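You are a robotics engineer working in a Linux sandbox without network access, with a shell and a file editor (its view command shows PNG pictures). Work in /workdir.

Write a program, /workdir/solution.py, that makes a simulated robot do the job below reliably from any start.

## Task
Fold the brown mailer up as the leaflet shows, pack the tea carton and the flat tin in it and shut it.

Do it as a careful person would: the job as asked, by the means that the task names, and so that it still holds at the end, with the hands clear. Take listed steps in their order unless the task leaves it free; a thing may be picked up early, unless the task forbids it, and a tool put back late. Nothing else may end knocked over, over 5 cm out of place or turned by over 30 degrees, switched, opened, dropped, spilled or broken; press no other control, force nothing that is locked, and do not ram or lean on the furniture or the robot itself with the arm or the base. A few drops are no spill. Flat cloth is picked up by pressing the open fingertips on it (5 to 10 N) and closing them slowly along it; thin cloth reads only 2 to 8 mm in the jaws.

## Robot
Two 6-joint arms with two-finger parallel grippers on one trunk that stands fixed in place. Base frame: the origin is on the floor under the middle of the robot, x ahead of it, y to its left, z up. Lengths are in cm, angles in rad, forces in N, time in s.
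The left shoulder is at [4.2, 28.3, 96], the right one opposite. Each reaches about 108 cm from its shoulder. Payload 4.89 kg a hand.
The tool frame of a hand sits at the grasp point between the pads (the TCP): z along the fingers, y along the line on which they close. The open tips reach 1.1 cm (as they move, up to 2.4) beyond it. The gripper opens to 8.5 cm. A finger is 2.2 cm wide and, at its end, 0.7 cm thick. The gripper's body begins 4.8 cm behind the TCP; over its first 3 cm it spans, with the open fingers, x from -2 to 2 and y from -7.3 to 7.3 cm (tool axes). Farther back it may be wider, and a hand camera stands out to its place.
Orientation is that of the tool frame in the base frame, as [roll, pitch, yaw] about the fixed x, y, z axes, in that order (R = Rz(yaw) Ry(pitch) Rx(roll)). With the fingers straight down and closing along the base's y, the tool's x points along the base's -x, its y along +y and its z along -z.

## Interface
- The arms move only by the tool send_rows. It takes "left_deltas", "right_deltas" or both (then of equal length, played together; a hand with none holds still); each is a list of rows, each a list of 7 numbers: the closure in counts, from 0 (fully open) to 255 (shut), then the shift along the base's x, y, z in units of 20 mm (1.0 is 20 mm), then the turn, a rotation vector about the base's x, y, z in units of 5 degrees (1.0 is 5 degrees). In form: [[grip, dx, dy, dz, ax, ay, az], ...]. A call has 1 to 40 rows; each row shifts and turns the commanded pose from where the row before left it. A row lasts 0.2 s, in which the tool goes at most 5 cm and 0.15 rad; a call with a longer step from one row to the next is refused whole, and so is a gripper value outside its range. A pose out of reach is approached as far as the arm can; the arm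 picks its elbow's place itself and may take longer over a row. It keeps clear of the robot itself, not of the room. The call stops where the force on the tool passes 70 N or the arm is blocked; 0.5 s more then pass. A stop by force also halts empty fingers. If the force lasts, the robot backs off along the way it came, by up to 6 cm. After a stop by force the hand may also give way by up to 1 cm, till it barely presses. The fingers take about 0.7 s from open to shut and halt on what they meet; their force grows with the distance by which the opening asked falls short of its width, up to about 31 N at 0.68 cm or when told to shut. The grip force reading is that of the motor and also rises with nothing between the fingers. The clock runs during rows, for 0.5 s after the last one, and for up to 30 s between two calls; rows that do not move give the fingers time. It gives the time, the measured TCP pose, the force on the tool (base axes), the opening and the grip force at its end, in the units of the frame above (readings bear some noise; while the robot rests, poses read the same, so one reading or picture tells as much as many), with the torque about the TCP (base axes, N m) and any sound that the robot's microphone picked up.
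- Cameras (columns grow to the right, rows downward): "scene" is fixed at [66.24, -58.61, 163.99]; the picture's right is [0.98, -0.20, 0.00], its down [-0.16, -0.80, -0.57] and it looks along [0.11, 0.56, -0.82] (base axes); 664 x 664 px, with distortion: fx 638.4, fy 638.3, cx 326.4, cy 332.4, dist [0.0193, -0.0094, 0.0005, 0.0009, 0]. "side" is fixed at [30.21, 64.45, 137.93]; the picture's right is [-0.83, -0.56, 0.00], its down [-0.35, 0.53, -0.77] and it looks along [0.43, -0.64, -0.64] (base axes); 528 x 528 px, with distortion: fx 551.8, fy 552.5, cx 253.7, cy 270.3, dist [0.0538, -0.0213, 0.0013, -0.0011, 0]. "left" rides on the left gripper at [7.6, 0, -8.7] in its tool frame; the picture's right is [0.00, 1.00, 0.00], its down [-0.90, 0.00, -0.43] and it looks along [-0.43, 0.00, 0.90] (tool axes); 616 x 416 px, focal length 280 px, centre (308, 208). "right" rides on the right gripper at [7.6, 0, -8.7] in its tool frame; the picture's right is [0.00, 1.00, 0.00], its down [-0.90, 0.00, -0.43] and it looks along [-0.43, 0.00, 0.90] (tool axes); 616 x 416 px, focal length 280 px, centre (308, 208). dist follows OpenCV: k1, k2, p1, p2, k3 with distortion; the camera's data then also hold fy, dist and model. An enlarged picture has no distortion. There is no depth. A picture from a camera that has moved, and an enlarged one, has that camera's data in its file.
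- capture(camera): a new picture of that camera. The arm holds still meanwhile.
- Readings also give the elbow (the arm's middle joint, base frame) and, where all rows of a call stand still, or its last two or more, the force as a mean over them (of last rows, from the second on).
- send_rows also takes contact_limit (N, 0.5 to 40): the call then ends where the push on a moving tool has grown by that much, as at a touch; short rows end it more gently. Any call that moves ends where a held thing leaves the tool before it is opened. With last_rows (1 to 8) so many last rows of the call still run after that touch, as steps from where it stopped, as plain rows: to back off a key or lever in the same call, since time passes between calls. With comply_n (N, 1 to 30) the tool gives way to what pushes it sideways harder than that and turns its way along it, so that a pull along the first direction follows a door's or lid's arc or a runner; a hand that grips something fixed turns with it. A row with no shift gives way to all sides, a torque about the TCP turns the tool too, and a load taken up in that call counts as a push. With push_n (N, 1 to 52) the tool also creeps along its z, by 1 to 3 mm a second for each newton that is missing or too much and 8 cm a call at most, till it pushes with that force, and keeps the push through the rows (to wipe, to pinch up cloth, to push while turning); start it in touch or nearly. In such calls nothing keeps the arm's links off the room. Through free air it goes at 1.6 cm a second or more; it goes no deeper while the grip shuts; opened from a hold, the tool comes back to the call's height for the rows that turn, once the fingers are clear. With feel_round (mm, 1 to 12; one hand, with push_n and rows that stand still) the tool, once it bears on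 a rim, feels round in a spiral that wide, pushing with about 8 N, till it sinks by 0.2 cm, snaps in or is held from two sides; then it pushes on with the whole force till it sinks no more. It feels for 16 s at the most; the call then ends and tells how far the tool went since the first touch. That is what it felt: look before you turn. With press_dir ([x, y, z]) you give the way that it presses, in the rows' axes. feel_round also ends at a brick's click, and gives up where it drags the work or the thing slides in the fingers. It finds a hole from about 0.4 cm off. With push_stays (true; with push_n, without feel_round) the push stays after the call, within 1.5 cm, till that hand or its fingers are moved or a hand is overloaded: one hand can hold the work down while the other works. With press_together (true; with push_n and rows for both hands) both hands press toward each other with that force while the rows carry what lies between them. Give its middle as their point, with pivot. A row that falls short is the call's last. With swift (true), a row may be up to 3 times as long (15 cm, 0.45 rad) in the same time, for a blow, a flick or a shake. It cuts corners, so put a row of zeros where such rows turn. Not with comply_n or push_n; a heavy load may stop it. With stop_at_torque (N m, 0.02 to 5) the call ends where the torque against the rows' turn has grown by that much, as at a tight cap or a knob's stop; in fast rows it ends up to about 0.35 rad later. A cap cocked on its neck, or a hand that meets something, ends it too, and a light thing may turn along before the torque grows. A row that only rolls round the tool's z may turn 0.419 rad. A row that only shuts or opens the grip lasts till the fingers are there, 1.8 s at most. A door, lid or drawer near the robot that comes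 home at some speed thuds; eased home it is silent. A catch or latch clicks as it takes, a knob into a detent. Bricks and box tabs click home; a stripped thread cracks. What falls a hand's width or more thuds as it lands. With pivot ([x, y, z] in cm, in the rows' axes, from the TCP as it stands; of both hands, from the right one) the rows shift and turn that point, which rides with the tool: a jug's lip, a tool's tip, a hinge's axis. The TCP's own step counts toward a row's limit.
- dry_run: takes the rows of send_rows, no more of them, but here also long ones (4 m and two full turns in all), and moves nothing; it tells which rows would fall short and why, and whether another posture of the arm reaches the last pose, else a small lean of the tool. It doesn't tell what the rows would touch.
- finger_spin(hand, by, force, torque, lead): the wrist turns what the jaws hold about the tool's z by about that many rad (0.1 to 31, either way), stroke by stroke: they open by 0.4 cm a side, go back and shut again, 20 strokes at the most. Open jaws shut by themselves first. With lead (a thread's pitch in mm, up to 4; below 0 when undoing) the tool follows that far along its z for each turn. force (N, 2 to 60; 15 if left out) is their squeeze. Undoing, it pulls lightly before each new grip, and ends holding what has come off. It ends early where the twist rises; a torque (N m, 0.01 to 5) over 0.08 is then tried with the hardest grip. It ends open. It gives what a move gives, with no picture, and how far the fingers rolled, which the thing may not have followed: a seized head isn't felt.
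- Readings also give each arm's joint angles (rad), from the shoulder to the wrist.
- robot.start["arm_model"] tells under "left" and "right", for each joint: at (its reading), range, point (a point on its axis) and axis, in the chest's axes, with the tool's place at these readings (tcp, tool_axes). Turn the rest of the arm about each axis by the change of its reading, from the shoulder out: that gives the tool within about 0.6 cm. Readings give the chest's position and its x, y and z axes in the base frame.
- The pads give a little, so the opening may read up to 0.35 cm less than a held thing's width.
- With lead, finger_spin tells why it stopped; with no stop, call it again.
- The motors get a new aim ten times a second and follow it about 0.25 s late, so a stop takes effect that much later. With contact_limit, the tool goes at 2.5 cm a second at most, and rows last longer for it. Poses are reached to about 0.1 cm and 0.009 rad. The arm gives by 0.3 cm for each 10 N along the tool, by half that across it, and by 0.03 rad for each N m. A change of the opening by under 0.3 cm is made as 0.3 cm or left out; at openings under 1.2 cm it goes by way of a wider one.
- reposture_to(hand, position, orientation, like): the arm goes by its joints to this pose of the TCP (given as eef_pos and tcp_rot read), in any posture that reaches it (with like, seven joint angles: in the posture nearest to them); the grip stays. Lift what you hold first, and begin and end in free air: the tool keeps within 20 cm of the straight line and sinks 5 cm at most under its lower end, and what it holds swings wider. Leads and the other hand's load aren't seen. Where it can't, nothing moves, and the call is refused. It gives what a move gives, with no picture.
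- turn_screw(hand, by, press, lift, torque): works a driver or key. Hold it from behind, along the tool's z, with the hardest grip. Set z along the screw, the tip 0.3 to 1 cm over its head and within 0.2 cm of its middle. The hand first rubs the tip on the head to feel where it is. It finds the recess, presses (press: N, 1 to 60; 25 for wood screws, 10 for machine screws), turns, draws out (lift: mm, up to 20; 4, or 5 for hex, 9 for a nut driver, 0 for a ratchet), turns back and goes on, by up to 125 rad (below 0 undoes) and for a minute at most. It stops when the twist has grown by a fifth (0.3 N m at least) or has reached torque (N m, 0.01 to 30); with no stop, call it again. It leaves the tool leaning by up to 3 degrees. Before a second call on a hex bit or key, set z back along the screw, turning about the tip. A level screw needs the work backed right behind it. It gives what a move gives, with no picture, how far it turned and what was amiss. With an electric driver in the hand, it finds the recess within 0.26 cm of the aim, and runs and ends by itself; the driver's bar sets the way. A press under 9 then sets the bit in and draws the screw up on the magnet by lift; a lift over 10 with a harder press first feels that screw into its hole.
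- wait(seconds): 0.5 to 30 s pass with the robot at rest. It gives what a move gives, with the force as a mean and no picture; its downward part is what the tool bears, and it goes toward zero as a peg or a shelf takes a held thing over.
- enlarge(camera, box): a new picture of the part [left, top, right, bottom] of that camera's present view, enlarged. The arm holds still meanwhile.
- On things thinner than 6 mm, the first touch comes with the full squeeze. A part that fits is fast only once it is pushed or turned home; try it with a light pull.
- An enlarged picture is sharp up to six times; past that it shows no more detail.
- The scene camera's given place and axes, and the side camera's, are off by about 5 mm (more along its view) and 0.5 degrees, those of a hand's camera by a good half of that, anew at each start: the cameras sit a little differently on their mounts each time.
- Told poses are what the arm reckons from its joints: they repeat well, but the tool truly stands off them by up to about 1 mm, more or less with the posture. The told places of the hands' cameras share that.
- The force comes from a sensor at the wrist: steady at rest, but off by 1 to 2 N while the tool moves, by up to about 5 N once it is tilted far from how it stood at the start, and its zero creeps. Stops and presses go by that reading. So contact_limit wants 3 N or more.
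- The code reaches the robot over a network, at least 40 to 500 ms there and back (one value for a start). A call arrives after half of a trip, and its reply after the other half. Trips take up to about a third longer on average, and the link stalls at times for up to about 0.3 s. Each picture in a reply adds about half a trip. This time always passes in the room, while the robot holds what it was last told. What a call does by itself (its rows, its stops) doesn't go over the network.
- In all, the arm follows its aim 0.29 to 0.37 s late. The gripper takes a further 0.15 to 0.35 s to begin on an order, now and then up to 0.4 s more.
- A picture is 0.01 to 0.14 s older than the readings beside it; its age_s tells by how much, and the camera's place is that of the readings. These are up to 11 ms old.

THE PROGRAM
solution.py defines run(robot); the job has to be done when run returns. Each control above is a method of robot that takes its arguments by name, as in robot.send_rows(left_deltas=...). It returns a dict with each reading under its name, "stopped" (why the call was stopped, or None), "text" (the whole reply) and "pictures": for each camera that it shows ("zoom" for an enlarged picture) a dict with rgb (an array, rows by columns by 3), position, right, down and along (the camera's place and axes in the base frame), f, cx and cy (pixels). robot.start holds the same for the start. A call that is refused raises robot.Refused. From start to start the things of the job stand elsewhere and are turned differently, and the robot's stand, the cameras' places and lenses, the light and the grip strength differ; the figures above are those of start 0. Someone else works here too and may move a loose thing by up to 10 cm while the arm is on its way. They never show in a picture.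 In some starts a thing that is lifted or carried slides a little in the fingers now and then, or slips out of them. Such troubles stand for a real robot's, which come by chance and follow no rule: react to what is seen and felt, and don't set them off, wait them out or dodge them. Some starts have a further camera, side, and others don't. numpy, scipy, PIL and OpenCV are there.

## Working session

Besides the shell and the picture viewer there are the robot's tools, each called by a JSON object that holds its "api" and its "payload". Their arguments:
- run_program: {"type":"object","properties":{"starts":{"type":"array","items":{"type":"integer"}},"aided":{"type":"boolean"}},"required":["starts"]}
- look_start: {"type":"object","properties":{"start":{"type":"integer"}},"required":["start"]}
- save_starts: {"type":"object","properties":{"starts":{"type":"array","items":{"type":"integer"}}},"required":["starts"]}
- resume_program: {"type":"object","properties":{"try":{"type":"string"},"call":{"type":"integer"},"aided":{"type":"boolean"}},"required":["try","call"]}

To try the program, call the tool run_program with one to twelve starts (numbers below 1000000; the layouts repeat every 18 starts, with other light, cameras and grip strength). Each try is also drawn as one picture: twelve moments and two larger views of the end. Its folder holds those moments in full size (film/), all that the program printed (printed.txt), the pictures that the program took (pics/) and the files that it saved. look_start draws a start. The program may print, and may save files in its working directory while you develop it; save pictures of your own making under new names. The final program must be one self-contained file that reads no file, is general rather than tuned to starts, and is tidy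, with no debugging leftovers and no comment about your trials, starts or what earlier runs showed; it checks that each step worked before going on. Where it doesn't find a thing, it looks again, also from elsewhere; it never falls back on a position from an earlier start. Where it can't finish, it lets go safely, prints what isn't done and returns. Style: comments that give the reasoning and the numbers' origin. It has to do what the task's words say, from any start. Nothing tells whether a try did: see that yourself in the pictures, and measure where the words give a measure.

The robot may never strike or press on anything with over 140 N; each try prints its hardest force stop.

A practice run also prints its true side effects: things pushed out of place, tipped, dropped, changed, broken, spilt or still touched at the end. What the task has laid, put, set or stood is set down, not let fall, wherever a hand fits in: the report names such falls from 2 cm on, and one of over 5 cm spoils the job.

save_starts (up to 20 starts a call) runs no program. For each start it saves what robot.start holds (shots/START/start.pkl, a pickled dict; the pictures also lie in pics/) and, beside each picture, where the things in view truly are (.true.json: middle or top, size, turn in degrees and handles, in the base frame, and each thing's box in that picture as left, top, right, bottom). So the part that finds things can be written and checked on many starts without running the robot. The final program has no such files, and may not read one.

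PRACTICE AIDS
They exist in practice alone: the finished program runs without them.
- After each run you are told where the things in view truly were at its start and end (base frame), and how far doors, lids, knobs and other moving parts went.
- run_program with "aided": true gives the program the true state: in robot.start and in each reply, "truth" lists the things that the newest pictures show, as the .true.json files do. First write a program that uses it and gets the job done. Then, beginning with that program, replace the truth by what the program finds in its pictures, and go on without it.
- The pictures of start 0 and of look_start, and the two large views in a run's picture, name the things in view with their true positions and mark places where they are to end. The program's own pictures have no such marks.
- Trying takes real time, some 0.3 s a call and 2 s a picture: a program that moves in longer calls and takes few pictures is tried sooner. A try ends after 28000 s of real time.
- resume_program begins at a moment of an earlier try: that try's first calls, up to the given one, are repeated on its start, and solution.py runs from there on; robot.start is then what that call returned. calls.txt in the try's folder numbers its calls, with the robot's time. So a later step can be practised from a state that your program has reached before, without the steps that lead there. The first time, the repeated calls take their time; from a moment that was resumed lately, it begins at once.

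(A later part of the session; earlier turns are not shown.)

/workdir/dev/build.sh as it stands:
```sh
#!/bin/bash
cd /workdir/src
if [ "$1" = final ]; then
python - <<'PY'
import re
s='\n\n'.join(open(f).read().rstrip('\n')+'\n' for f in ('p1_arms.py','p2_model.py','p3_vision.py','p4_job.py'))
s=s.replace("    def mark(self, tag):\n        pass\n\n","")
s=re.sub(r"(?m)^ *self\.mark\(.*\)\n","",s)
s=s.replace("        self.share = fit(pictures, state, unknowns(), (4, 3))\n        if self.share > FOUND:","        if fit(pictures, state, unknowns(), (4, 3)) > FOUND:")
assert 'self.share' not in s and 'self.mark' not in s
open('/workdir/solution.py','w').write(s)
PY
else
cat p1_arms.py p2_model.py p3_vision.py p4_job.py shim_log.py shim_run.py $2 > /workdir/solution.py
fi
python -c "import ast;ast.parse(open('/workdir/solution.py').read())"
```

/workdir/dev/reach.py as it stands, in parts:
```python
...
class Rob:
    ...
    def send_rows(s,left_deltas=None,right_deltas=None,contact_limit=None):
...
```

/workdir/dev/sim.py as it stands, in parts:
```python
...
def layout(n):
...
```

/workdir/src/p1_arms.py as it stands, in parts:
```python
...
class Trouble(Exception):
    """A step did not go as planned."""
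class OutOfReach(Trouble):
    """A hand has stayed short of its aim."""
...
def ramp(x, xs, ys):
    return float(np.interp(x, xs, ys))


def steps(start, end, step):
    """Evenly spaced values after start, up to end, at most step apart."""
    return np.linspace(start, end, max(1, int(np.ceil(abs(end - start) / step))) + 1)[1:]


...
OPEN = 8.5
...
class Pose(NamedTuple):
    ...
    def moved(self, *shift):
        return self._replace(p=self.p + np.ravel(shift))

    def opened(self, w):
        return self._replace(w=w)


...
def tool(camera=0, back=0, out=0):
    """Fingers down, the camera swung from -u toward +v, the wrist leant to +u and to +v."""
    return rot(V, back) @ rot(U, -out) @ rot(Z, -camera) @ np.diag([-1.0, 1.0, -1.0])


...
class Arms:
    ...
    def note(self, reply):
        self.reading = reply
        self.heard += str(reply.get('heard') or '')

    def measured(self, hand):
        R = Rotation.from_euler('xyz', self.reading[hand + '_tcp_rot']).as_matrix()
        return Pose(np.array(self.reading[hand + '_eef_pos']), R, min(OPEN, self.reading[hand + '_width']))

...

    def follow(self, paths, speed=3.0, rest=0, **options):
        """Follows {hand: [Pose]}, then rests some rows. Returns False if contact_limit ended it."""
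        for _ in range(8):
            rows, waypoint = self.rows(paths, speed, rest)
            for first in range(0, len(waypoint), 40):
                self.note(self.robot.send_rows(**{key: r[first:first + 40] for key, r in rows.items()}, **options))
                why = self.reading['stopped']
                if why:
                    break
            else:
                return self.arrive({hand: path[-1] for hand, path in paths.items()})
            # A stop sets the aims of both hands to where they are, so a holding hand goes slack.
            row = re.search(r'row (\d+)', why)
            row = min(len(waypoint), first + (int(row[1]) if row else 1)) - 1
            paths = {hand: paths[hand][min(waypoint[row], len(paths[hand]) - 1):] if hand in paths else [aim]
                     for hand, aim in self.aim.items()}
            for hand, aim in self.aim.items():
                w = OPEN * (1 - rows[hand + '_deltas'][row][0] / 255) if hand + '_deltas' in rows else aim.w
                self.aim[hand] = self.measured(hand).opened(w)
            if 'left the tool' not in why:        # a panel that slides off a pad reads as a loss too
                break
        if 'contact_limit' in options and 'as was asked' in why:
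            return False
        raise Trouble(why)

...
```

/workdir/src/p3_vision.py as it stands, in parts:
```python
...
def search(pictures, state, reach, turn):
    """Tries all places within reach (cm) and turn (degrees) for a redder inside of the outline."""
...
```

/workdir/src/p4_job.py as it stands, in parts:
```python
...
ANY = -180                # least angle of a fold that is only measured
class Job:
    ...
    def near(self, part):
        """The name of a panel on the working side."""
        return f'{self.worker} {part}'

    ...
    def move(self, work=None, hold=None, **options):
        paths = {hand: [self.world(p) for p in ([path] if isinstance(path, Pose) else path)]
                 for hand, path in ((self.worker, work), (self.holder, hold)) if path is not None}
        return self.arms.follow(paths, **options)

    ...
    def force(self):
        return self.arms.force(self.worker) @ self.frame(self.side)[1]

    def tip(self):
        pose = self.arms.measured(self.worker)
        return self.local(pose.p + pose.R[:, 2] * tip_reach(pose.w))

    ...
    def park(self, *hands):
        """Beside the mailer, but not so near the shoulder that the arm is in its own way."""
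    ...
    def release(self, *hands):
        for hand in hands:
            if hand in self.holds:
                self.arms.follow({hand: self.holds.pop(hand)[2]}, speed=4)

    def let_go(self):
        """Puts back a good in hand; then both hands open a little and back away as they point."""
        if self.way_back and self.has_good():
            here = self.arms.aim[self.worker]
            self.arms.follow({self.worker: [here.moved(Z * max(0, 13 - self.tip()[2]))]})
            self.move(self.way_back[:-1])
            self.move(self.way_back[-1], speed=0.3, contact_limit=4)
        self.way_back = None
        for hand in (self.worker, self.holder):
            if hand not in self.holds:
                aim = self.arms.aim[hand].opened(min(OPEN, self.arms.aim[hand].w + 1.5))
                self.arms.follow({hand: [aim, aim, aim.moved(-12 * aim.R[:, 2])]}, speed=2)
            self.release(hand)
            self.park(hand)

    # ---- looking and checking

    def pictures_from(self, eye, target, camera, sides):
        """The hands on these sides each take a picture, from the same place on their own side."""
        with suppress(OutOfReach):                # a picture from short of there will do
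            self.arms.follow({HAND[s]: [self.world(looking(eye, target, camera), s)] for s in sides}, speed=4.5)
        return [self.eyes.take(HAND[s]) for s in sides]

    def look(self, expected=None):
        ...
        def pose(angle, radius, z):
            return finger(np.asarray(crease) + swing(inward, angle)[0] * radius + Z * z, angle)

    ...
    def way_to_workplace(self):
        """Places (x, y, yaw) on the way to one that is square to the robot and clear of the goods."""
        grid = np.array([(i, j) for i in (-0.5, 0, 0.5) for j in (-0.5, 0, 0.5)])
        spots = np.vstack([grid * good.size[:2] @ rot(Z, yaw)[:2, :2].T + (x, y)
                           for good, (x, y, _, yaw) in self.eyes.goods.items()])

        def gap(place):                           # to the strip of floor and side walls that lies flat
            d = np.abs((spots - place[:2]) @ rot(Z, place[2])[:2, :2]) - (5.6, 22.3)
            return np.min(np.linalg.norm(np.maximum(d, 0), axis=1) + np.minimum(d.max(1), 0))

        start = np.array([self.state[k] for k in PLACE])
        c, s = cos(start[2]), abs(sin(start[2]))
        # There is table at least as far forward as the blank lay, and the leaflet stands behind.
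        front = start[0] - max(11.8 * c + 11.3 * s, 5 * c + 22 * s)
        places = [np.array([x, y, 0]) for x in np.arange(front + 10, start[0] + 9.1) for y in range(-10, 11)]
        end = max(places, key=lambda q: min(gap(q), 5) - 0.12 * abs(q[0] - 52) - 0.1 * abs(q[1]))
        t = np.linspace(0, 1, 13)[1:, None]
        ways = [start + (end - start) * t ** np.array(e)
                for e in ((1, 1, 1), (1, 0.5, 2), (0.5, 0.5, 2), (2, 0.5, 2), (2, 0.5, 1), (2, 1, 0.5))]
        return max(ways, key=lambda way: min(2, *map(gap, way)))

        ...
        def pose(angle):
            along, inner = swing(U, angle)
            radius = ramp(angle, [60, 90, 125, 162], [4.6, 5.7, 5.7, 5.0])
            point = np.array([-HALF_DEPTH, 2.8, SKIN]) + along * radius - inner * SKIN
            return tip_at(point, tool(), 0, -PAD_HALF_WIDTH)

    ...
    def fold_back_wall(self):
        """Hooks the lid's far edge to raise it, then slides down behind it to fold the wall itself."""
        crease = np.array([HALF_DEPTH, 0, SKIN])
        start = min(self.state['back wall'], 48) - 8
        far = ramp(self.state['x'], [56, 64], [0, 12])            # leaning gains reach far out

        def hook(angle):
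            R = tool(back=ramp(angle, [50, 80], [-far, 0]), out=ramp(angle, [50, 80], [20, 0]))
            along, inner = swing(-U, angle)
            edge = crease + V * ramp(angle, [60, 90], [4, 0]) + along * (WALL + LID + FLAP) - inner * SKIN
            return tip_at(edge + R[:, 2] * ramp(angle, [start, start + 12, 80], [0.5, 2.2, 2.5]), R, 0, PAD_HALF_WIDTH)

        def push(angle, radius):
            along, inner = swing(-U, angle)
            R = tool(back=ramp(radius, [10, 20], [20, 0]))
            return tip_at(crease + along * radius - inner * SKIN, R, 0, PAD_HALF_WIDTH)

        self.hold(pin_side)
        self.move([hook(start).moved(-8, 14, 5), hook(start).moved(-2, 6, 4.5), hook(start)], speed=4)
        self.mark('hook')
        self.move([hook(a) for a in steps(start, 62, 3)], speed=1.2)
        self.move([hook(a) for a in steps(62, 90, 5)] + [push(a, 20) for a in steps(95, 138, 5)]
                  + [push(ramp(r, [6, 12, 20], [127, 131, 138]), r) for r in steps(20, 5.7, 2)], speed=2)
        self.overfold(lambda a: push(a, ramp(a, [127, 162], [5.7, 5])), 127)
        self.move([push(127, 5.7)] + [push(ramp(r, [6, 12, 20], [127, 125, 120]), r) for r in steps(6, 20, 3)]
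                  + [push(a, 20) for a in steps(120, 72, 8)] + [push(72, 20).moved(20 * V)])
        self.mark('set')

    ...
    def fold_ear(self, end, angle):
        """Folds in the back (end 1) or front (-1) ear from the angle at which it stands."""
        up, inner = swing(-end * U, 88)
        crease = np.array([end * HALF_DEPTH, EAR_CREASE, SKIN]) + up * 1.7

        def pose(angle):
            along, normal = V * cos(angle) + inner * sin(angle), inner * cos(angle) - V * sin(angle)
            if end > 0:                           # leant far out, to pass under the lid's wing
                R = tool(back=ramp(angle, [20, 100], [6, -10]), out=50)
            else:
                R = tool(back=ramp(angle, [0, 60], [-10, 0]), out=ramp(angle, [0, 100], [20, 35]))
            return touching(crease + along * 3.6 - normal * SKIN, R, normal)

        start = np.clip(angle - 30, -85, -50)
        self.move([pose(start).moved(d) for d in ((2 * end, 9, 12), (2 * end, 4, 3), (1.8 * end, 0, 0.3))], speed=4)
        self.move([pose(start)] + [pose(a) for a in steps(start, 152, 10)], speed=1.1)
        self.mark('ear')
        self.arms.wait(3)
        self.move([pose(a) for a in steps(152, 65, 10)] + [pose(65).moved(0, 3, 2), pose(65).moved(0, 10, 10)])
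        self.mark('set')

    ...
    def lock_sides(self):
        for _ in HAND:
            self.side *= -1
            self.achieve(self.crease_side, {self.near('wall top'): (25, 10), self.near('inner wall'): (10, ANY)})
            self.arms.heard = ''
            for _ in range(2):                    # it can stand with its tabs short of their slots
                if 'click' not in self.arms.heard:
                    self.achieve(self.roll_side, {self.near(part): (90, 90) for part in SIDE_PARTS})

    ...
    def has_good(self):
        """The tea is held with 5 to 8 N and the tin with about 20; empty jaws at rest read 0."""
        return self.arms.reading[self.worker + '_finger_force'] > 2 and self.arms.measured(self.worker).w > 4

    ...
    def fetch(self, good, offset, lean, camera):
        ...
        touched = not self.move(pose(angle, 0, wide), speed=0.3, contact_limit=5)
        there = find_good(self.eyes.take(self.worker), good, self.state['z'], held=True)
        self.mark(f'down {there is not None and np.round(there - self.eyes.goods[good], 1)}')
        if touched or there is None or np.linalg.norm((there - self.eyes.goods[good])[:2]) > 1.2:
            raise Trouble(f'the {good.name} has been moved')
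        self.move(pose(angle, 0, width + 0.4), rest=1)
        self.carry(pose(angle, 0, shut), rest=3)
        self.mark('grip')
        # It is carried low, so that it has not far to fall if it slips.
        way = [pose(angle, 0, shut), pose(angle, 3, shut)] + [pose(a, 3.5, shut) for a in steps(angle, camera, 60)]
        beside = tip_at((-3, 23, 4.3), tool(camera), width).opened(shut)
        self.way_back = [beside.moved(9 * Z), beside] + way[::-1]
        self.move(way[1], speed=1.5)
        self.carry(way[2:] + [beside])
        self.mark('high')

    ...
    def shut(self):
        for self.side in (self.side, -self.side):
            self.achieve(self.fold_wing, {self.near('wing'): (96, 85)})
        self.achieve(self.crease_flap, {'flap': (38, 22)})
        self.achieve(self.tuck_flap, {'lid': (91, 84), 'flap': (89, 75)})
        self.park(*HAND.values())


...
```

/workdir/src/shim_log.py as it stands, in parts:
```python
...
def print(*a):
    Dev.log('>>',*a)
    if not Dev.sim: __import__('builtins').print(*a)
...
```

```bash
cd /workdir; ls runs | tail -30; ls pics | head -30; ls dev/out | head -80; cat dev/reach.py; cat dev/rep.py
```

```text
014_start6
014_start8
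015_start0
015_start11
015_start12
015_start2
016_start0
016_start12
017_start12
018_start12
019_start12
020_start0
020_start20
020_start27
020_start31
020_start32
020_start8
021_start11
021_start15
021_start4
021_start8
022_start11
022_start12
023_start11
024_start36
024_start38
024_start45
024_start48
024_start49
024_start52
all0.png
all1.png
blank.png
body.png
grip.png
leaflet.png
tops.png
a.png
a0.path
a0.st
a11.path
a11.st
a16.path
a16.st
b.png
b11.st
b16.path
b16.st
c.png
c16.path
c16.st
cr16.path
cr16.st
d.png
d16.path
d16.st
e.png
e16.path
e16.st
f16.path
f16.st
g16.path
g16.st
lay.png
old.txt
p4_before_wipe.py
pre.st
r1.txt
r2.txt
s.png
s0.s2
s1.s2
s2.s2
s3.s2
s4.s2
s5.s2
s6.s2
s7.s2
s8.s2
s9.s2
v.png
x.txt
z.png
"""kinematics only: python reach.py layouts [shake]"""
import sys,copy,traceback; from sim import *; from arms import Arms as K
G={}
for f in ['p1_arms','p2_model','p4_job']: exec(compile(open(f'../src/{f}.py').read(),f,'exec'),G)
class Rob:
    Refused=Refused
    def __init__(s,n):
        s.lay=layout(n); s.k=K(s.lay['start']); st=s.lay['start']; s.cmd={h:(np.array(st[h+'_eef_pos']),Rot.from_euler('xyz',st[h+'_tcp_rot'])) for h in H}; s.w={h:8.5 for h in H}; s.start=s.reply(); s.seen={}; s.top=0
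    def reply(s,stop=None):
        r=dict(stopped=stop,clock=0)
        for h in H: r.update({h+'_eef_pos':s.cmd[h][0],h+'_tcp_rot':s.cmd[h][1].as_euler('xyz'),h+'_force':[0,0,0],h+'_width':max(.3,s.w[h]),h+'_finger_force':9})
        return r
    def wait(s,seconds): return s.reply()
    dry_run=lambda s,**k:Sim.dry_run(s,**k)
    arms=property(lambda s:s.k); width=lambda s,h:s.w[h]
    def send_rows(s,left_deltas=None,right_deltas=None,contact_limit=None):
        rows={h:np.array(r,float) for h,r in zip(H,(left_deltas,right_deltas)) if r is not None}
        st=[f for f in traceback.extract_stack() if f.filename=='p4_job' and f.name not in('move','move_freely','achieve','run','carry','<lambda>','pictures_from')]; where='/'.join(f.name for f in st[-2:])+':%d'%st[-1].lineno
        for i in range(len(next(iter(rows.values())))):
            for h,r in rows.items():
                p,R=s.cmd[h]; s.cmd[h]=(p+r[i,1:4]*2,Rot.from_rotvec(np.radians(r[i,4:]*5))*R); s.w[h]=8.5*(1-r[i,0]/255)
            if i%2==0 or np.abs(r[i,1:]).max()>.8:
                for w in s.k.step({h:(p,R.as_matrix()) for h,(p,R) in s.cmd.items()},s.w):
                    if w[0].startswith('near') and w[1]>NEAR: continue
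                    v=w[1] if len(w)>1 else 0
                    if 'limit' in w[0]: v=abs(v[int(w[0][-1])])
                    elif np.ndim(v): v=0
                    s.seen[where,w[0]]=(min if w[0][0]=='n' else max)(s.seen.get((where,w[0]),v),v)
                for h,r in rows.items():
                    for k,c in s.k.caps(h,s.k.q[h],s.w[h]).items():
                        c0,y=s.lay['leaflet']; Q=Rot.from_euler('z',y+90,degrees=True).as_matrix(); P=(c[0]+np.linspace(0,1,5)[:,None]*(c[1]-c[0])-[c0[0],c0[1],TZ])@Q
                        d=np.max([(np.abs(P[:,0])*26.5+P[:,2]*9.65-26.5*9.65)/28.2,np.abs(P[:,1])-21,P[:,2]-26.5],0).min()-c[2]
                        if d<1: s.seen[where,f'leaflet {h} {k}']=round(min(d,s.seen.get((where,f'leaflet {h} {k}'),9)),1)
            if contact_limit==4 and 'survey' in where and s.cmd['left'][0][2]<76.75: return s.reply(f'row {i+1} as was asked')
        return s.reply()
class Eyes:
    def __init__(s,r): s.r=r; s.state=dict.fromkeys(G['PANELS'],0.); s.goods={}; s.n=0
    def take(s,h): pass
    def find_blank(s,p): L=s.r.lay; s.state.update(x=L['xy'][0],y=L['xy'][1],yaw=L['yaw'],z=74.); return True
    def calibrate(s,p): s.state['z']=74.; return True
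    def track(s,p,e): s.state.update(e); return True
    def find_goods(s,p):
        for g,k in((G['TEA'],'tea'),(G['TIN'],'flat')):
            it=s.r.lay['items'][k]; s.goods.setdefault(g,np.array([*it[0],74.,it[1]]))
        G['find_good']=lambda p,g,z,held:s.goods[g] if z<80 else None
        return s.goods
    def is_packed(s,p,g): return True
G['Eyes']=Eyes; G['Job'].mark=lambda s,t:None; G['print']=lambda *a:None if 'is folded' in a[0] else print('  ',*a); NEAR=0.5
_w=G['Job'].way_to_workplace
def w(s): r=_w(s); print('   workplace',r[-1].round(1)); return r
G['Job'].way_to_workplace=w
if __name__=='__main__':
    for n in eval(sys.argv[1]):
        r=Rob(n); print(n,end=''); G['run'](r); o={}
        for (wh,k),v in r.seen.items(): o.setdefault(wh,[]).append(f'{k} {v:.2f}')
        for wh,v in o.items(): print('    ',wh,'; '.join(v))
import sys,glob,re
for d in sorted(glob.glob(f'/workdir/runs/{sys.argv[1]}*')):
    try: L=open(d+'/log.txt').read().splitlines()
    except OSError: continue
    print('==',d.split('/')[-1]); shares=[]; errs=[]; last=''
    for i,l in enumerate(L):
        m=re.search(r'LOOK n(\d) ([\d.]+).*box\((\S+) (\S+) (\S+)',l); b=re.search(r'box\((\S+) (\S+) (\S+)',l)
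        show=l.startswith('>>') or 'failed' in l or 'Error' in l or 'no good' in l or 'calibrate False' in l or 'STOP' in l and 'held thing' not in l and not re.search('touch:| low:',L[min(i+1,len(L)-1)])
        if m:
            shares.append(float(m[2])); e=[abs(float(x)) for x in m.groups()[2:]]; errs.append(e)
            show|=m[1]!='2' or max(e[:2])>.35 or e[2]>1.5 or shares[-1]<.72
        elif b and not re.search('top:|pinch:|set:|touch|down:|162|181',l):
            show|=max(abs(float(b[1])),abs(float(b[2])))>.7 or abs(float(b[3]))>2.5
        if re.search(' out:| 96:',l): print('  ',re.sub(r'tip.*?box\(.*?\)','',l)[:150])
        if show: print('  ',i+1,l[:230])
    if shares: print('   looks',len(shares),'min share',min(shares),'max err',[max(e[k] for e in errs) for k in range(3)])
```

View /workdir/pics/leaflet.png

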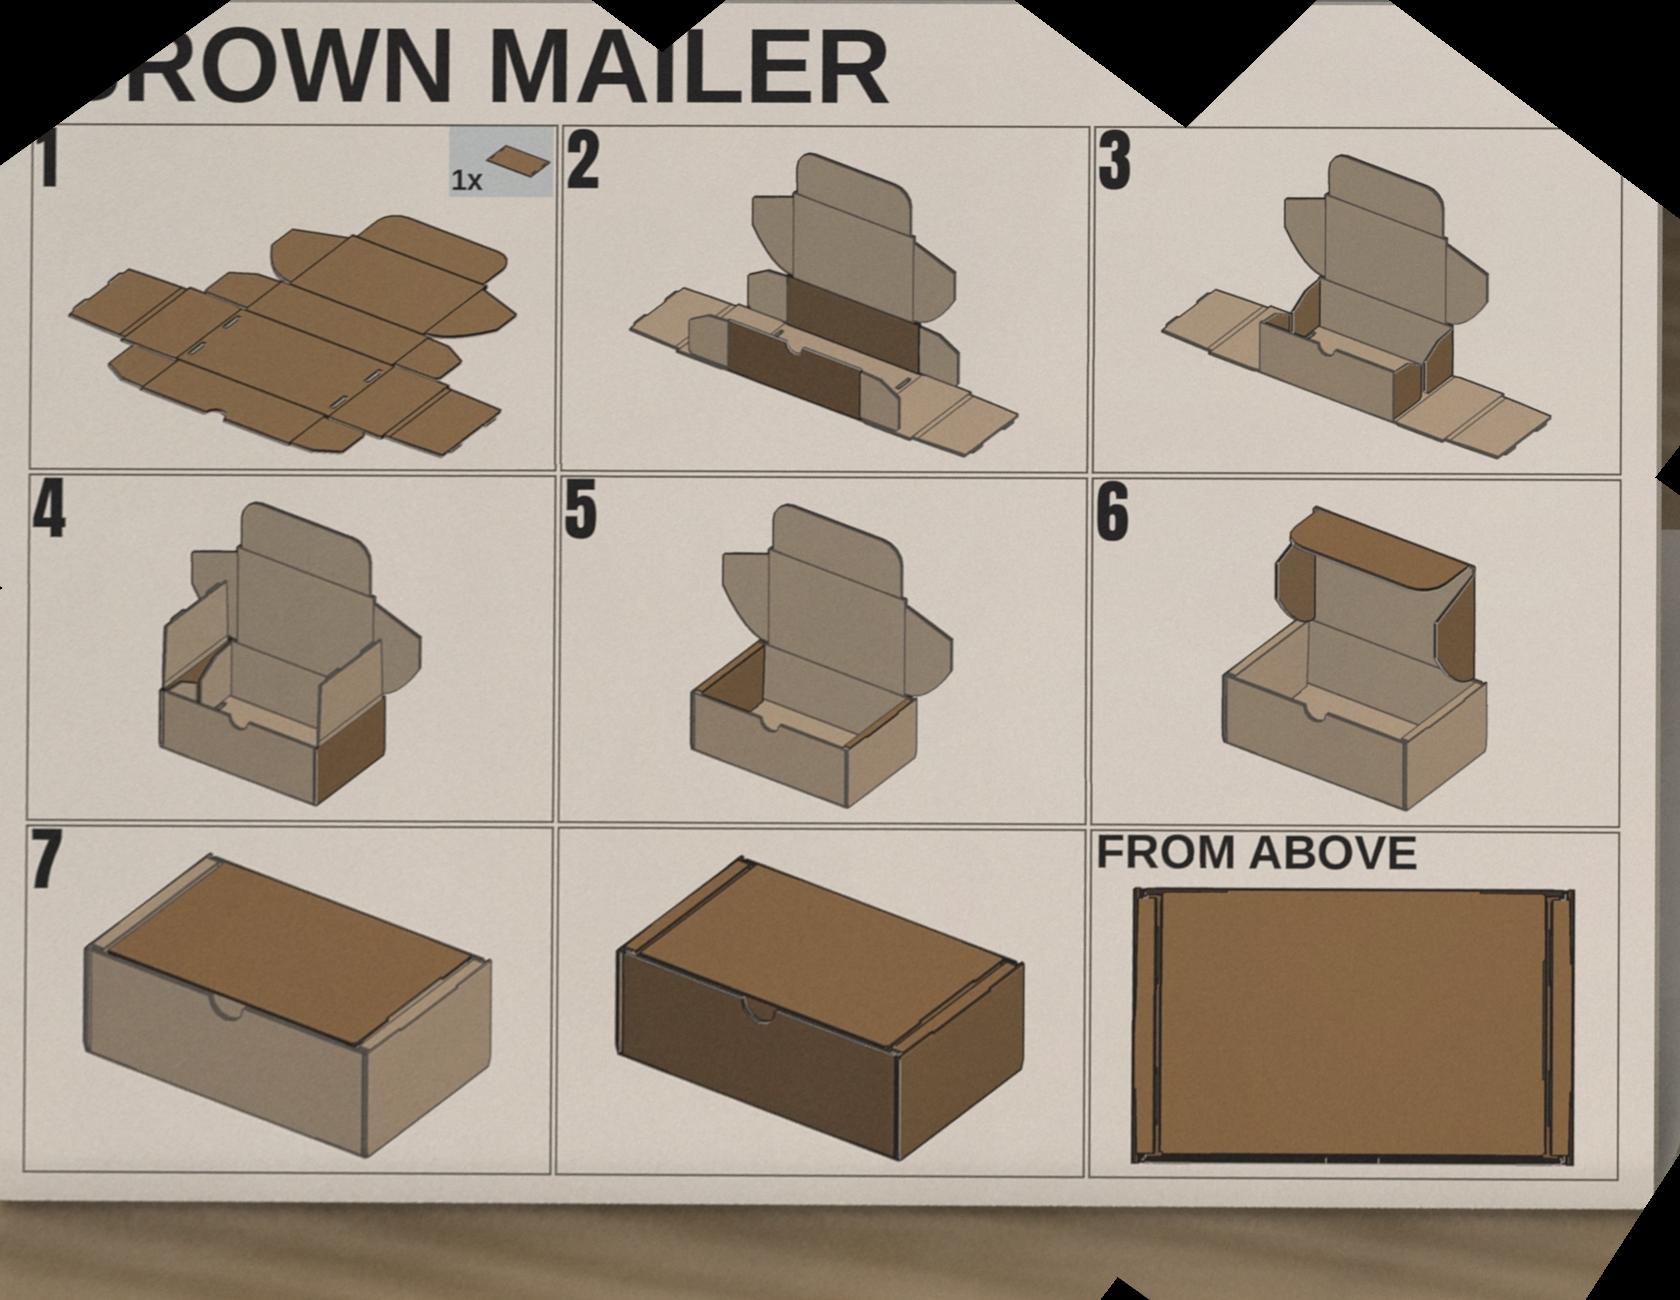

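View /workdir/start0/pics/000_scene.png

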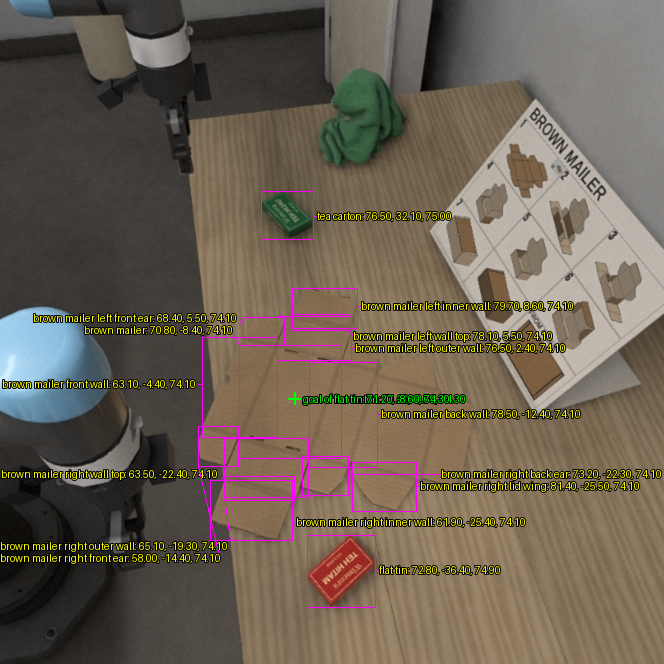

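```bash
cd /workdir/dev; cat > w1.py <<'E'
from sim import *
for n in range(18):
    L=layout(n); print(n,np.round(L['xy'],1),round(L['yaw']),{k:(np.round(v[0],0).tolist(),round(v[1])) for k,v in L['items'].items()},np.round(L['leaflet'][0],0),round(L['leaflet'][1]))
E
python w1.py; time python reach.py "range(0,18)"
```

```text
0 [70.8 -8.4] -28 {'tea': ([76.0, 32.0], 114), 'flat': ([73.0, -36.0], -150)} [113.  -4.] -86
1 [55.7  5.3] -14 {'tea': ([61.0, 35.0], 41), 'flat': ([60.0, -31.0], 139)} [98.  9.] -86
2 [38.3 -9.6] -40 {'tea': ([42.0, 28.0], 133), 'flat': ([37.0, -35.0], -169)} [79. -4. 87.] -93
3 [37.3 -9.6] -3 {'tea': ([41.0, 25.0], 154), 'flat': ([42.0, -42.0], -111)} [80. -2. 87.] -79
4 [54.2  1.5] -18 {'tea': ([56.0, 32.0], -52), 'flat': ([56.0, -33.0], -126)} [96.  6.] -86
5 [37.6 -1. ] 28 {'tea': ([38.0, 33.0], 33), 'flat': ([42.0, -41.0], 17)} [79.  1. 87.] -84
6 [55.  -3.1] 16 {'tea': ([54.0, 32.0], -70), 'flat': ([56.0, -34.0], 18)} [97.  1.] -86
7 [37.8  2.3] -33 {'tea': ([42.0, 31.0], -50), 'flat': ([40.0, -30.0], -163)} [81.  9. 87.] -89
8 [59.3 -0.6] 21 {'tea': ([58.0, 32.0], -64), 'flat': ([62.0, -36.0], 155)} [101.   3.] -86
9 [34.8 -1.6] 32 {'tea': ([34.0, 35.0], -79), 'flat': ([38.0, -28.0], 96)} [74.  9. 87.] -87
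10 [44.9 -6.5] 27 {'tea': ([43.0, 30.0], -48), 'flat': ([47.0, -35.0], -121)} [87. -2.] -86
11 [58.9 -9.8] 7 {'tea': ([68.0, 34.0], 32), 'flat': ([63.0, -38.0], 90)} [101.  -6.] -86
12 [34.8  2.5] 15 {'tea': ([39.0, 35.0], -67), 'flat': ([36.0, -30.0], -66)} [75.  2. 87.] -81
13 [ 37.8 -13.1] -23 {'tea': ([37.0, 27.0], -23), 'flat': ([43.0, -38.0], 48)} [80. -5. 87.] -94
14 [60.4 -0.8] -35 {'tea': ([62.0, 37.0], -163), 'flat': ([63.0, -33.0], 107)} [102.   3.] -86
15 [60.3 -3. ] -9 {'tea': ([66.0, 35.0], -158), 'flat': ([62.0, -36.0], 176)} [102.   1.] -86
16 [ 35.  -14.7] -27 {'tea': ([36.0, 18.0], -174), 'flat': ([37.0, -38.0], -74)} [ 75. -11.  87.] -91
17 [39.4 -8.7] -4 {'tea': ([40.0, 21.0], -5), 'flat': ([43.0, -38.0], -167)} [80. -4. 87.] -82
0   workplace [65.1  0.   0. ]
     crease_side/pry:270 near cam cam -0.10
     crease_side/pry:272 near cam cam 0.10
1   workplace [51.5  1.   0. ]
     crease_side/pry:270 near cam cam -0.10
     crease_side/pry:272 near cam cam 0.10
2   workplace [47.3 -5.   0. ]
     raise_walls/fold_back_wall:409 leaflet right fb 1.00; leaflet right cam 0.30
     crease_side/pry:270 near cam cam -0.10
     crease_side/pry:272 near cam cam 0.10
3   workplace [45.9 -8.   0. ]
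     crease_side/pry:270 near cam cam -0.10
     crease_side/pry:272 near cam cam 0.10
4   workplace [52.5 -1.   0. ]
     crease_side/pry:270 near cam cam -0.10
     crease_side/pry:272 near cam cam 0.10
5   workplace [45.9  0.   0. ]
     crease_side/pry:270 near cam cam -0.10
     crease_side/pry:272 near cam cam 0.10
     lay_tea/fetch:621 left limit 2 2.92
6   workplace [51.5 -1.   0. ]
     crease_side/pry:270 near cam cam -0.10
     crease_side/pry:272 near cam cam 0.10
7   workplace [32.6  0.   0. ]
     fold_ears/fold_ear:445 right self upper cam 0.00; right limit 2 2.95; left self upper cam 0.00; left limit 2 2.95
     fold_ears/fold_ear:446 right limit 2 2.85; left limit 2 2.85
     fold_ears/right_wall:460 left limit 2 2.90
     fold_ears/right_wall:462 left limit 2 2.90
     crease_side/pry:270 near cam cam -0.10
     crease_side/pry:272 near cam cam 0.10
8   workplace [54.2 -2.   0. ]
     crease_side/pry:270 near cam cam -0.10
     crease_side/pry:272 near cam cam 0.10
9   workplace [43.8  3.   0. ]
     raise_walls/fold_back_wall:409 leaflet left cam -0.80; leaflet left link 0.80; leaflet left fa -0.20; leaflet left fb 0.00
     raise_walls/fold_back_wall:411 leaflet left fa 0.70; leaflet left fb 0.80; leaflet left cam -0.00
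     crease_side/pry:270 near cam cam -0.10
     crease_side/pry:272 near cam cam 0.10
10   workplace [53.3 -2.   0. ]
     crease_side/pry:270 near cam cam -0.10
     crease_side/pry:272 near cam cam 0.10
11   workplace [55.8  0.   0. ]
     crease_side/pry:270 near cam cam -0.10
     crease_side/pry:272 near cam cam 0.10
12   workplace [43.5  2.   0. ]
     raise_walls/fold_back_wall:409 leaflet left cam -0.60; leaflet left link 0.70; leaflet left fa 0.40; leaflet left fb 0.70
     raise_walls/fold_back_wall:411 leaflet left cam 0.20
     crease_side/pry:270 near cam cam -0.10
     crease_side/pry:272 near cam cam 0.10
13   workplace [46.5 -5.   0. ]
   dry run: ('left limit 2', array([-0.15, -0.3 ,  2.84,  2.79,  1.42, -0.53]))
     crease_side/pry:270 near cam cam -0.10
     crease_side/pry:272 near cam cam 0.10
     lay_tea/fetch:621 left limit 2 2.88
14   workplace [53.7  0.   0. ]
     crease_side/pry:270 near cam cam -0.10
     crease_side/pry:272 near cam cam 0.10
15   workplace [56.9  0.   0. ]
     crease_side/pry:270 near cam cam -0.10
     crease_side/pry:272 near cam cam 0.10
16   workplace [43.4 -9.   0. ]
     raise_walls/fold_back_wall:409 leaflet right cam 0.50
     fold_ears/fold_ear:445 right limit 2 2.87
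     crease_side/pry:270 near cam cam -0.10
     crease_side/pry:272 near cam cam 0.10
17   workplace [47.8 -8.   0. ]
     crease_side/pry:270 near cam cam -0.10
     crease_side/pry:272 near cam cam 0.10
real	1m26.404s
user	1m26.365s
sys	0m0.199s
```

```bash
cd /workdir; cp -r src dev/out/src_ctx_$(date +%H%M); python - <<'E'
import re
p='src/p1_arms.py'; s=open(p).read()
old=s[s.index("    def follow(self"):]
new='''    def follow(self, paths, **options):
        """Follows {hand: [Pose]}. Returns False if contact_limit ended the move.

        A pose out of reach is not refused: the arm stays short of it and counts on from there. So a
        hand that ends up short is sent to its last pose once more.
        """
        for _ in range(2):
            if not self.send(paths, **options):
                return False
            paths = {hand: path[-1:] for hand, path in paths.items() if self.is_short(hand, path[-1])}
            if not paths:
                return True
            for hand, path in paths.items():
                self.aim[hand] = self.measured(hand).opened(path[-1].w)
        raise OutOfReach(f'the {hand} hand does not get there')

    def is_short(self, hand, aim):
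        """The arm gives by 0.3 cm for each 10 N at the most."""
        return np.linalg.norm(self.measured(hand).p - aim.p) > 0.7 + 0.04 * np.linalg.norm(self.force(hand))

    def send(self, paths, speed=3.0, rest=0, **options):
        """Sends the paths' rows and some rows of rest, in as many calls as it takes."""
        for _ in range(8):
            rows, waypoint = self.rows(paths, speed, rest)
            for first in range(0, len(waypoint), 40):
                self.note(self.robot.send_rows(**{key: r[first:first + 40] for key, r in rows.items()}, **options))
                why = self.reading['stopped']
                if why:
                    break
            else:
                self.aim.update({hand: path[-1] for hand, path in paths.items()})
                return True
            # A stop sets the aims of both hands to where they are, so a holding hand goes slack.
            row = re.search(r'row (\\d+)', why)
            row = min(len(waypoint), first + (int(row[1]) if row else 1)) - 1
            paths = {hand: paths[hand][min(waypoint[row], len(paths[hand]) - 1):] if hand in paths else [aim]
                     for hand, aim in self.aim.items()}
            for hand, aim in self.aim.items():
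                w = OPEN * (1 - rows[hand + '_deltas'][row][0] / 255) if hand + '_deltas' in rows else aim.w
                self.aim[hand] = self.measured(hand).opened(w)
            if 'left the tool' not in why:        # a panel that slides off a pad reads as a loss too
                break
        if 'contact_limit' in options and 'as was asked' in why:
            return False
        raise Trouble(why)
'''
s=s.replace(old,new); open(p,'w').write(s)
p='src/p4_job.py'; s=open(p).read()
def rep(a,b):
    global s
    assert s.count(a)==1,a
    s=s.replace(a,b)
old=s[s.index("        if self.way_back and self.has_good():"):s.index("    # ---- looking and checking")]
rep(old,'''        with suppress(Trouble):
            if self.way_back and self.has_good():
                here = self.arms.aim[self.worker]
                self.arms.follow({self.worker: [here.moved(Z * max(0, 13 - self.tip()[2]))]})
                self.move(self.way_back[:-1])
                self.move(self.way_back[-1], speed=0.3, contact_limit=4)
        self.way_back = None
        for hand in (self.worker, self.holder):
            with suppress(OutOfReach):
                if hand not in self.holds:
                    aim = self.arms.aim[hand].opened(min(OPEN, self.arms.aim[hand].w + 1.5))
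                    self.arms.follow({hand: [aim, aim, aim.moved(-12 * aim.R[:, 2])]}, speed=2)
                self.release(hand)
            with suppress(OutOfReach):
                self.park(hand)

''')
rep('''np.arange(front + 10, start[0] + 9.1) for y in range(-10, 11)]
        end = max(places, key=lambda q: min(gap(q), 5) - 0.12 * abs(q[0] - 52) - 0.1 * abs(q[1]))
''','''np.arange(start[0] + 8, front + 9.5, -1) for y in range(-10, 11)]
        # The arms work best at x = 52; below 42 the elbows near their limit at the front ears.
        end = max(places, key=lambda q: ramp(gap(q), [-5, 2, 5], [-15, 0, 2]) - 0.1 * abs(q[1])
                  - ramp(q[0], [20, 42, 52, 90], [15, 1.2, 0, 4.5]))
''')
rep("min(self.state['back wall'], 48) - 8","min(self.state['back wall'], 48) - 7")
rep('''        far = ramp(self.state['x'], [56, 64], [0, 12])            # leaning gains reach far out

        def hook(angle):
            R = tool(back=ramp(angle, [50, 80], [-far, 0])''','''
        def hook(angle):                          # leaning gains reach and keeps the wrist off the leaflet
            R = tool(back=ramp(angle, [50, 80], [-12, 0])''')
rep("((2 * end, 9, 12), (2 * end, 4, 3)","((2, 9, 12), (2 * end, 4, 3)")
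rep("(25, 10), self.near('inner wall'): (10, ANY)","(28, 15), self.near('inner wall'): (1, ANY)")
rep("'flap': (89, 75)","'flap': (89, 55)")
rep('''        # It is carried low, so that it has not far to fall if it slips.
        way = [pose(angle, 0, shut), pose(angle, 3, shut)] + [pose(a, 3.5, shut) for a in steps(angle, camera, 60)]
''','''        # It is carried low, so that it has not far to fall if it slips, and turned well away from the shoulder.
        away = U * max(0, 46 - self.eyes.goods[good][0])
        way = [pose(angle, z, shut) for z in (0, 3)]
        way += [pose(a, 3.5, shut).moved(away) for a in (angle, *steps(angle, camera, 60))]
''')
open(p,'w').write(s)
E
cd dev; python reach.py "range(0,18)" | grep -v "crease_side/pry"
```

```text
0   workplace [64.8  0.   0. ]
1   workplace [51.7  1.   0. ]
2   workplace [46.3 -4.   0. ]
3   workplace [45.3 -8.   0. ]
4   workplace [52.2 -1.   0. ]
5   workplace [45.6  0.   0. ]
6   workplace [52. -1.  0.]
7   workplace [45.8  0.   0. ]
8   workplace [54.3 -2.   0. ]
9   workplace [42.8  3.   0. ]
10   workplace [52.9 -2.   0. ]
11   workplace [55.9  0.   0. ]
12   workplace [42.8  2.   0. ]
13   workplace [45.8 -5.   0. ]
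   dry run: ('left limit 2', array([-0.15, -0.3 ,  2.84,  2.79,  1.42, -0.53]))
14   workplace [53.4  0.   0. ]
15   workplace [57.3  0.   0. ]
16   workplace [43. -9.  0.]
     fold_ears/fold_ear:449 right limit 2 2.88
     fold_ears/fold_ear:450 right limit 2 2.84
17   workplace [47.4 -8.   0. ]
```

```bash
cd /workdir; sed -i 's/np.arange(start\[0\] + 8, front/np.arange(start[0] + 8.5, front/; s/R = tool(back=ramp(angle, \[0, 60\], \[-10, 0\]), out=ramp(angle, \[0, 100\], \[20, 35\]))/R = tool(back=ramp(angle, [0, 60], [-7, 0]), out=ramp(angle, [0, 100], [20, 35]))/' src/p4_job.py; cd dev; sed -i 's/if d<1: s.seen/if d<2: s.seen/' reach.py; python reach.py "(2,7,9,12,16)" | grep -v "crease_side/pry"; cat full.txt; sed -n 1,60p go2.py
```

```text
2   workplace [46.8 -5.   0. ]
7   workplace [46.3  0.   0. ]
9   workplace [43.3  3.   0. ]
     raise_walls/fold_back_wall:413 leaflet left fa 0.90; leaflet left fb 1.10
     raise_walls/fold_back_wall:415 leaflet left fa 1.70; leaflet left fb 1.90
     tuck_flap/hold:142 leaflet right cam 2.00
     tuck_flap/release:151 leaflet right cam 2.00
12   workplace [43.3  2.   0. ]
     raise_walls/fold_back_wall:413 leaflet left fa 1.10; leaflet left fb 1.40
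     raise_walls/fold_back_wall:415 leaflet left fa 1.90
16   workplace [43.5 -9.   0. ]
     raise_walls/fold_back_wall:413 leaflet right fa 1.70; leaflet right fb 1.50
     tuck_flap/hold:142 leaflet right cam 1.80
     tuck_flap/release:151 leaflet right cam 1.80
j.survey(); save('s0'); j.raise_walls(); save('s2'); j.turn_ears_in(); save('s3'); j.lock_sides(); save('s5'); j.pack(TEA,j.lay_tea); save('s6'); j.pack(TIN,j.lay_tin); save('s7'); j.shut()
"""python go2.py 'code' [from=state] [to=state] [n=11] [view=az,el,rad;...] key=value...   (replica, src/ parts)"""
import sys,os; from sim import *
import sim
a=dict(x.split('=',1) for x in sys.argv[2:]); G={}
for f in ['p1_arms','p2_model','p4_job','shim_log','shim_truth']: exec(compile(open(f'../src/{f}.py').read(),f,'exec'),G)
views=[eval(v) for v in a.pop('view','-40,25,18').split(';')]; fr=a.pop('from',None); to=a.pop('to',None); out=a.pop('out','a'); cols=int(a.pop('cols',5)); con=a.pop('con',None); px=int(a.pop('px',330)); every=float(a.pop('every',0)); G['Dev'].noise=float(a.pop('noise',0)); G['Dev'].rng=np.random.default_rng(int(a.pop('seed',0)))
a.setdefault('card','.8'); s=Sim(**{k:eval(v) for k,v in a.items()}); ims=[]; extra=None
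if fr: b,extra=pickle.load(open(f'out/{fr}.s2','rb')); s.load(b)
pr=lambda c:c and print('     ',str(c).replace("'",''))
def shot(tag):
    if con: pr({k:v for k,v in s.contacts(.3).items() if not k.startswith('world')})
    if not every: ims.extend(s.draw(*v,n=px,label=tag) for v in views)
last=[s.d.time]; free=[False]; hit=set()
def watch(s):
    if free[0]:
        for k in s.contacts(.05):
            w=j.worker
            if any(x.startswith(w) and '_' not in x for x in k.split('-')) and k not in hit: hit.add(k); print('   !! touch while looking',k)
    if every and s.d.time-last[0]>every: last[0]=s.d.time; ims.extend(s.draw(*v,n=px,label='%.1f'%s.d.time) for v in views)
s.watch=watch; s.shot=shot; j=G['j']=G['Job'](s); G['sim']=s; j.eyes.set(); j.eyes.find_goods(0)
_look=G['Job'].look
def look(j,e=None):
    free[0]=True; hit.clear(); p=_look(j,e); free[0]=False; return p
G['Job'].look=look
P=G['Pose']
if extra: j.side=extra['side']; j.arms.aim={h:P(*p) for h,p in extra['aim'].items()}; j.holds={h:(G[w],P(*l),[P(*p) for p in o]) for h,(w,l,o) in extra['holds'].items()}; j.state['z']=extra['z']
def save(to): pickle.dump((s.save(),dict(side=j.side,aim={h:tuple(p) for h,p in j.arms.aim.items()},z=j.state['z'],holds={h:(w.__name__,tuple(l),[tuple(p) for p in o]) for h,(w,l,o) in j.holds.items()})),open(f'out/{to}.s2','wb'))
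def setang(**k):
    for n,v in k.items():
        n=next(x for x in s.names if ''.join(w[0] for w in x.split()).upper()==n); i=s.names.index(n)
        s.d.qpos[s.qa[i]]=np.radians(v); s.lo[i]=v; s.hi[i]=max(14.5,v/(s.keep-.085)+14.5) if v>0 else 14.5
    s.crease(); s.run(30); G['Dev'].note(s.reply()); j.eyes.set()
G['setang']=setang; G['save']=save; t=time.time()
try: exec(sys.argv[1],G)
finally:
    if ims: sheet(ims,f'out/{out}.png',cols)
print('real %.0f s, sim %.0f s, max force %.0f'%(time.time()-t,s.d.time,s.maxf))
if to: save(to)
```

```bash
cd /workdir; dev/build.sh
```

```text
(no output)
```

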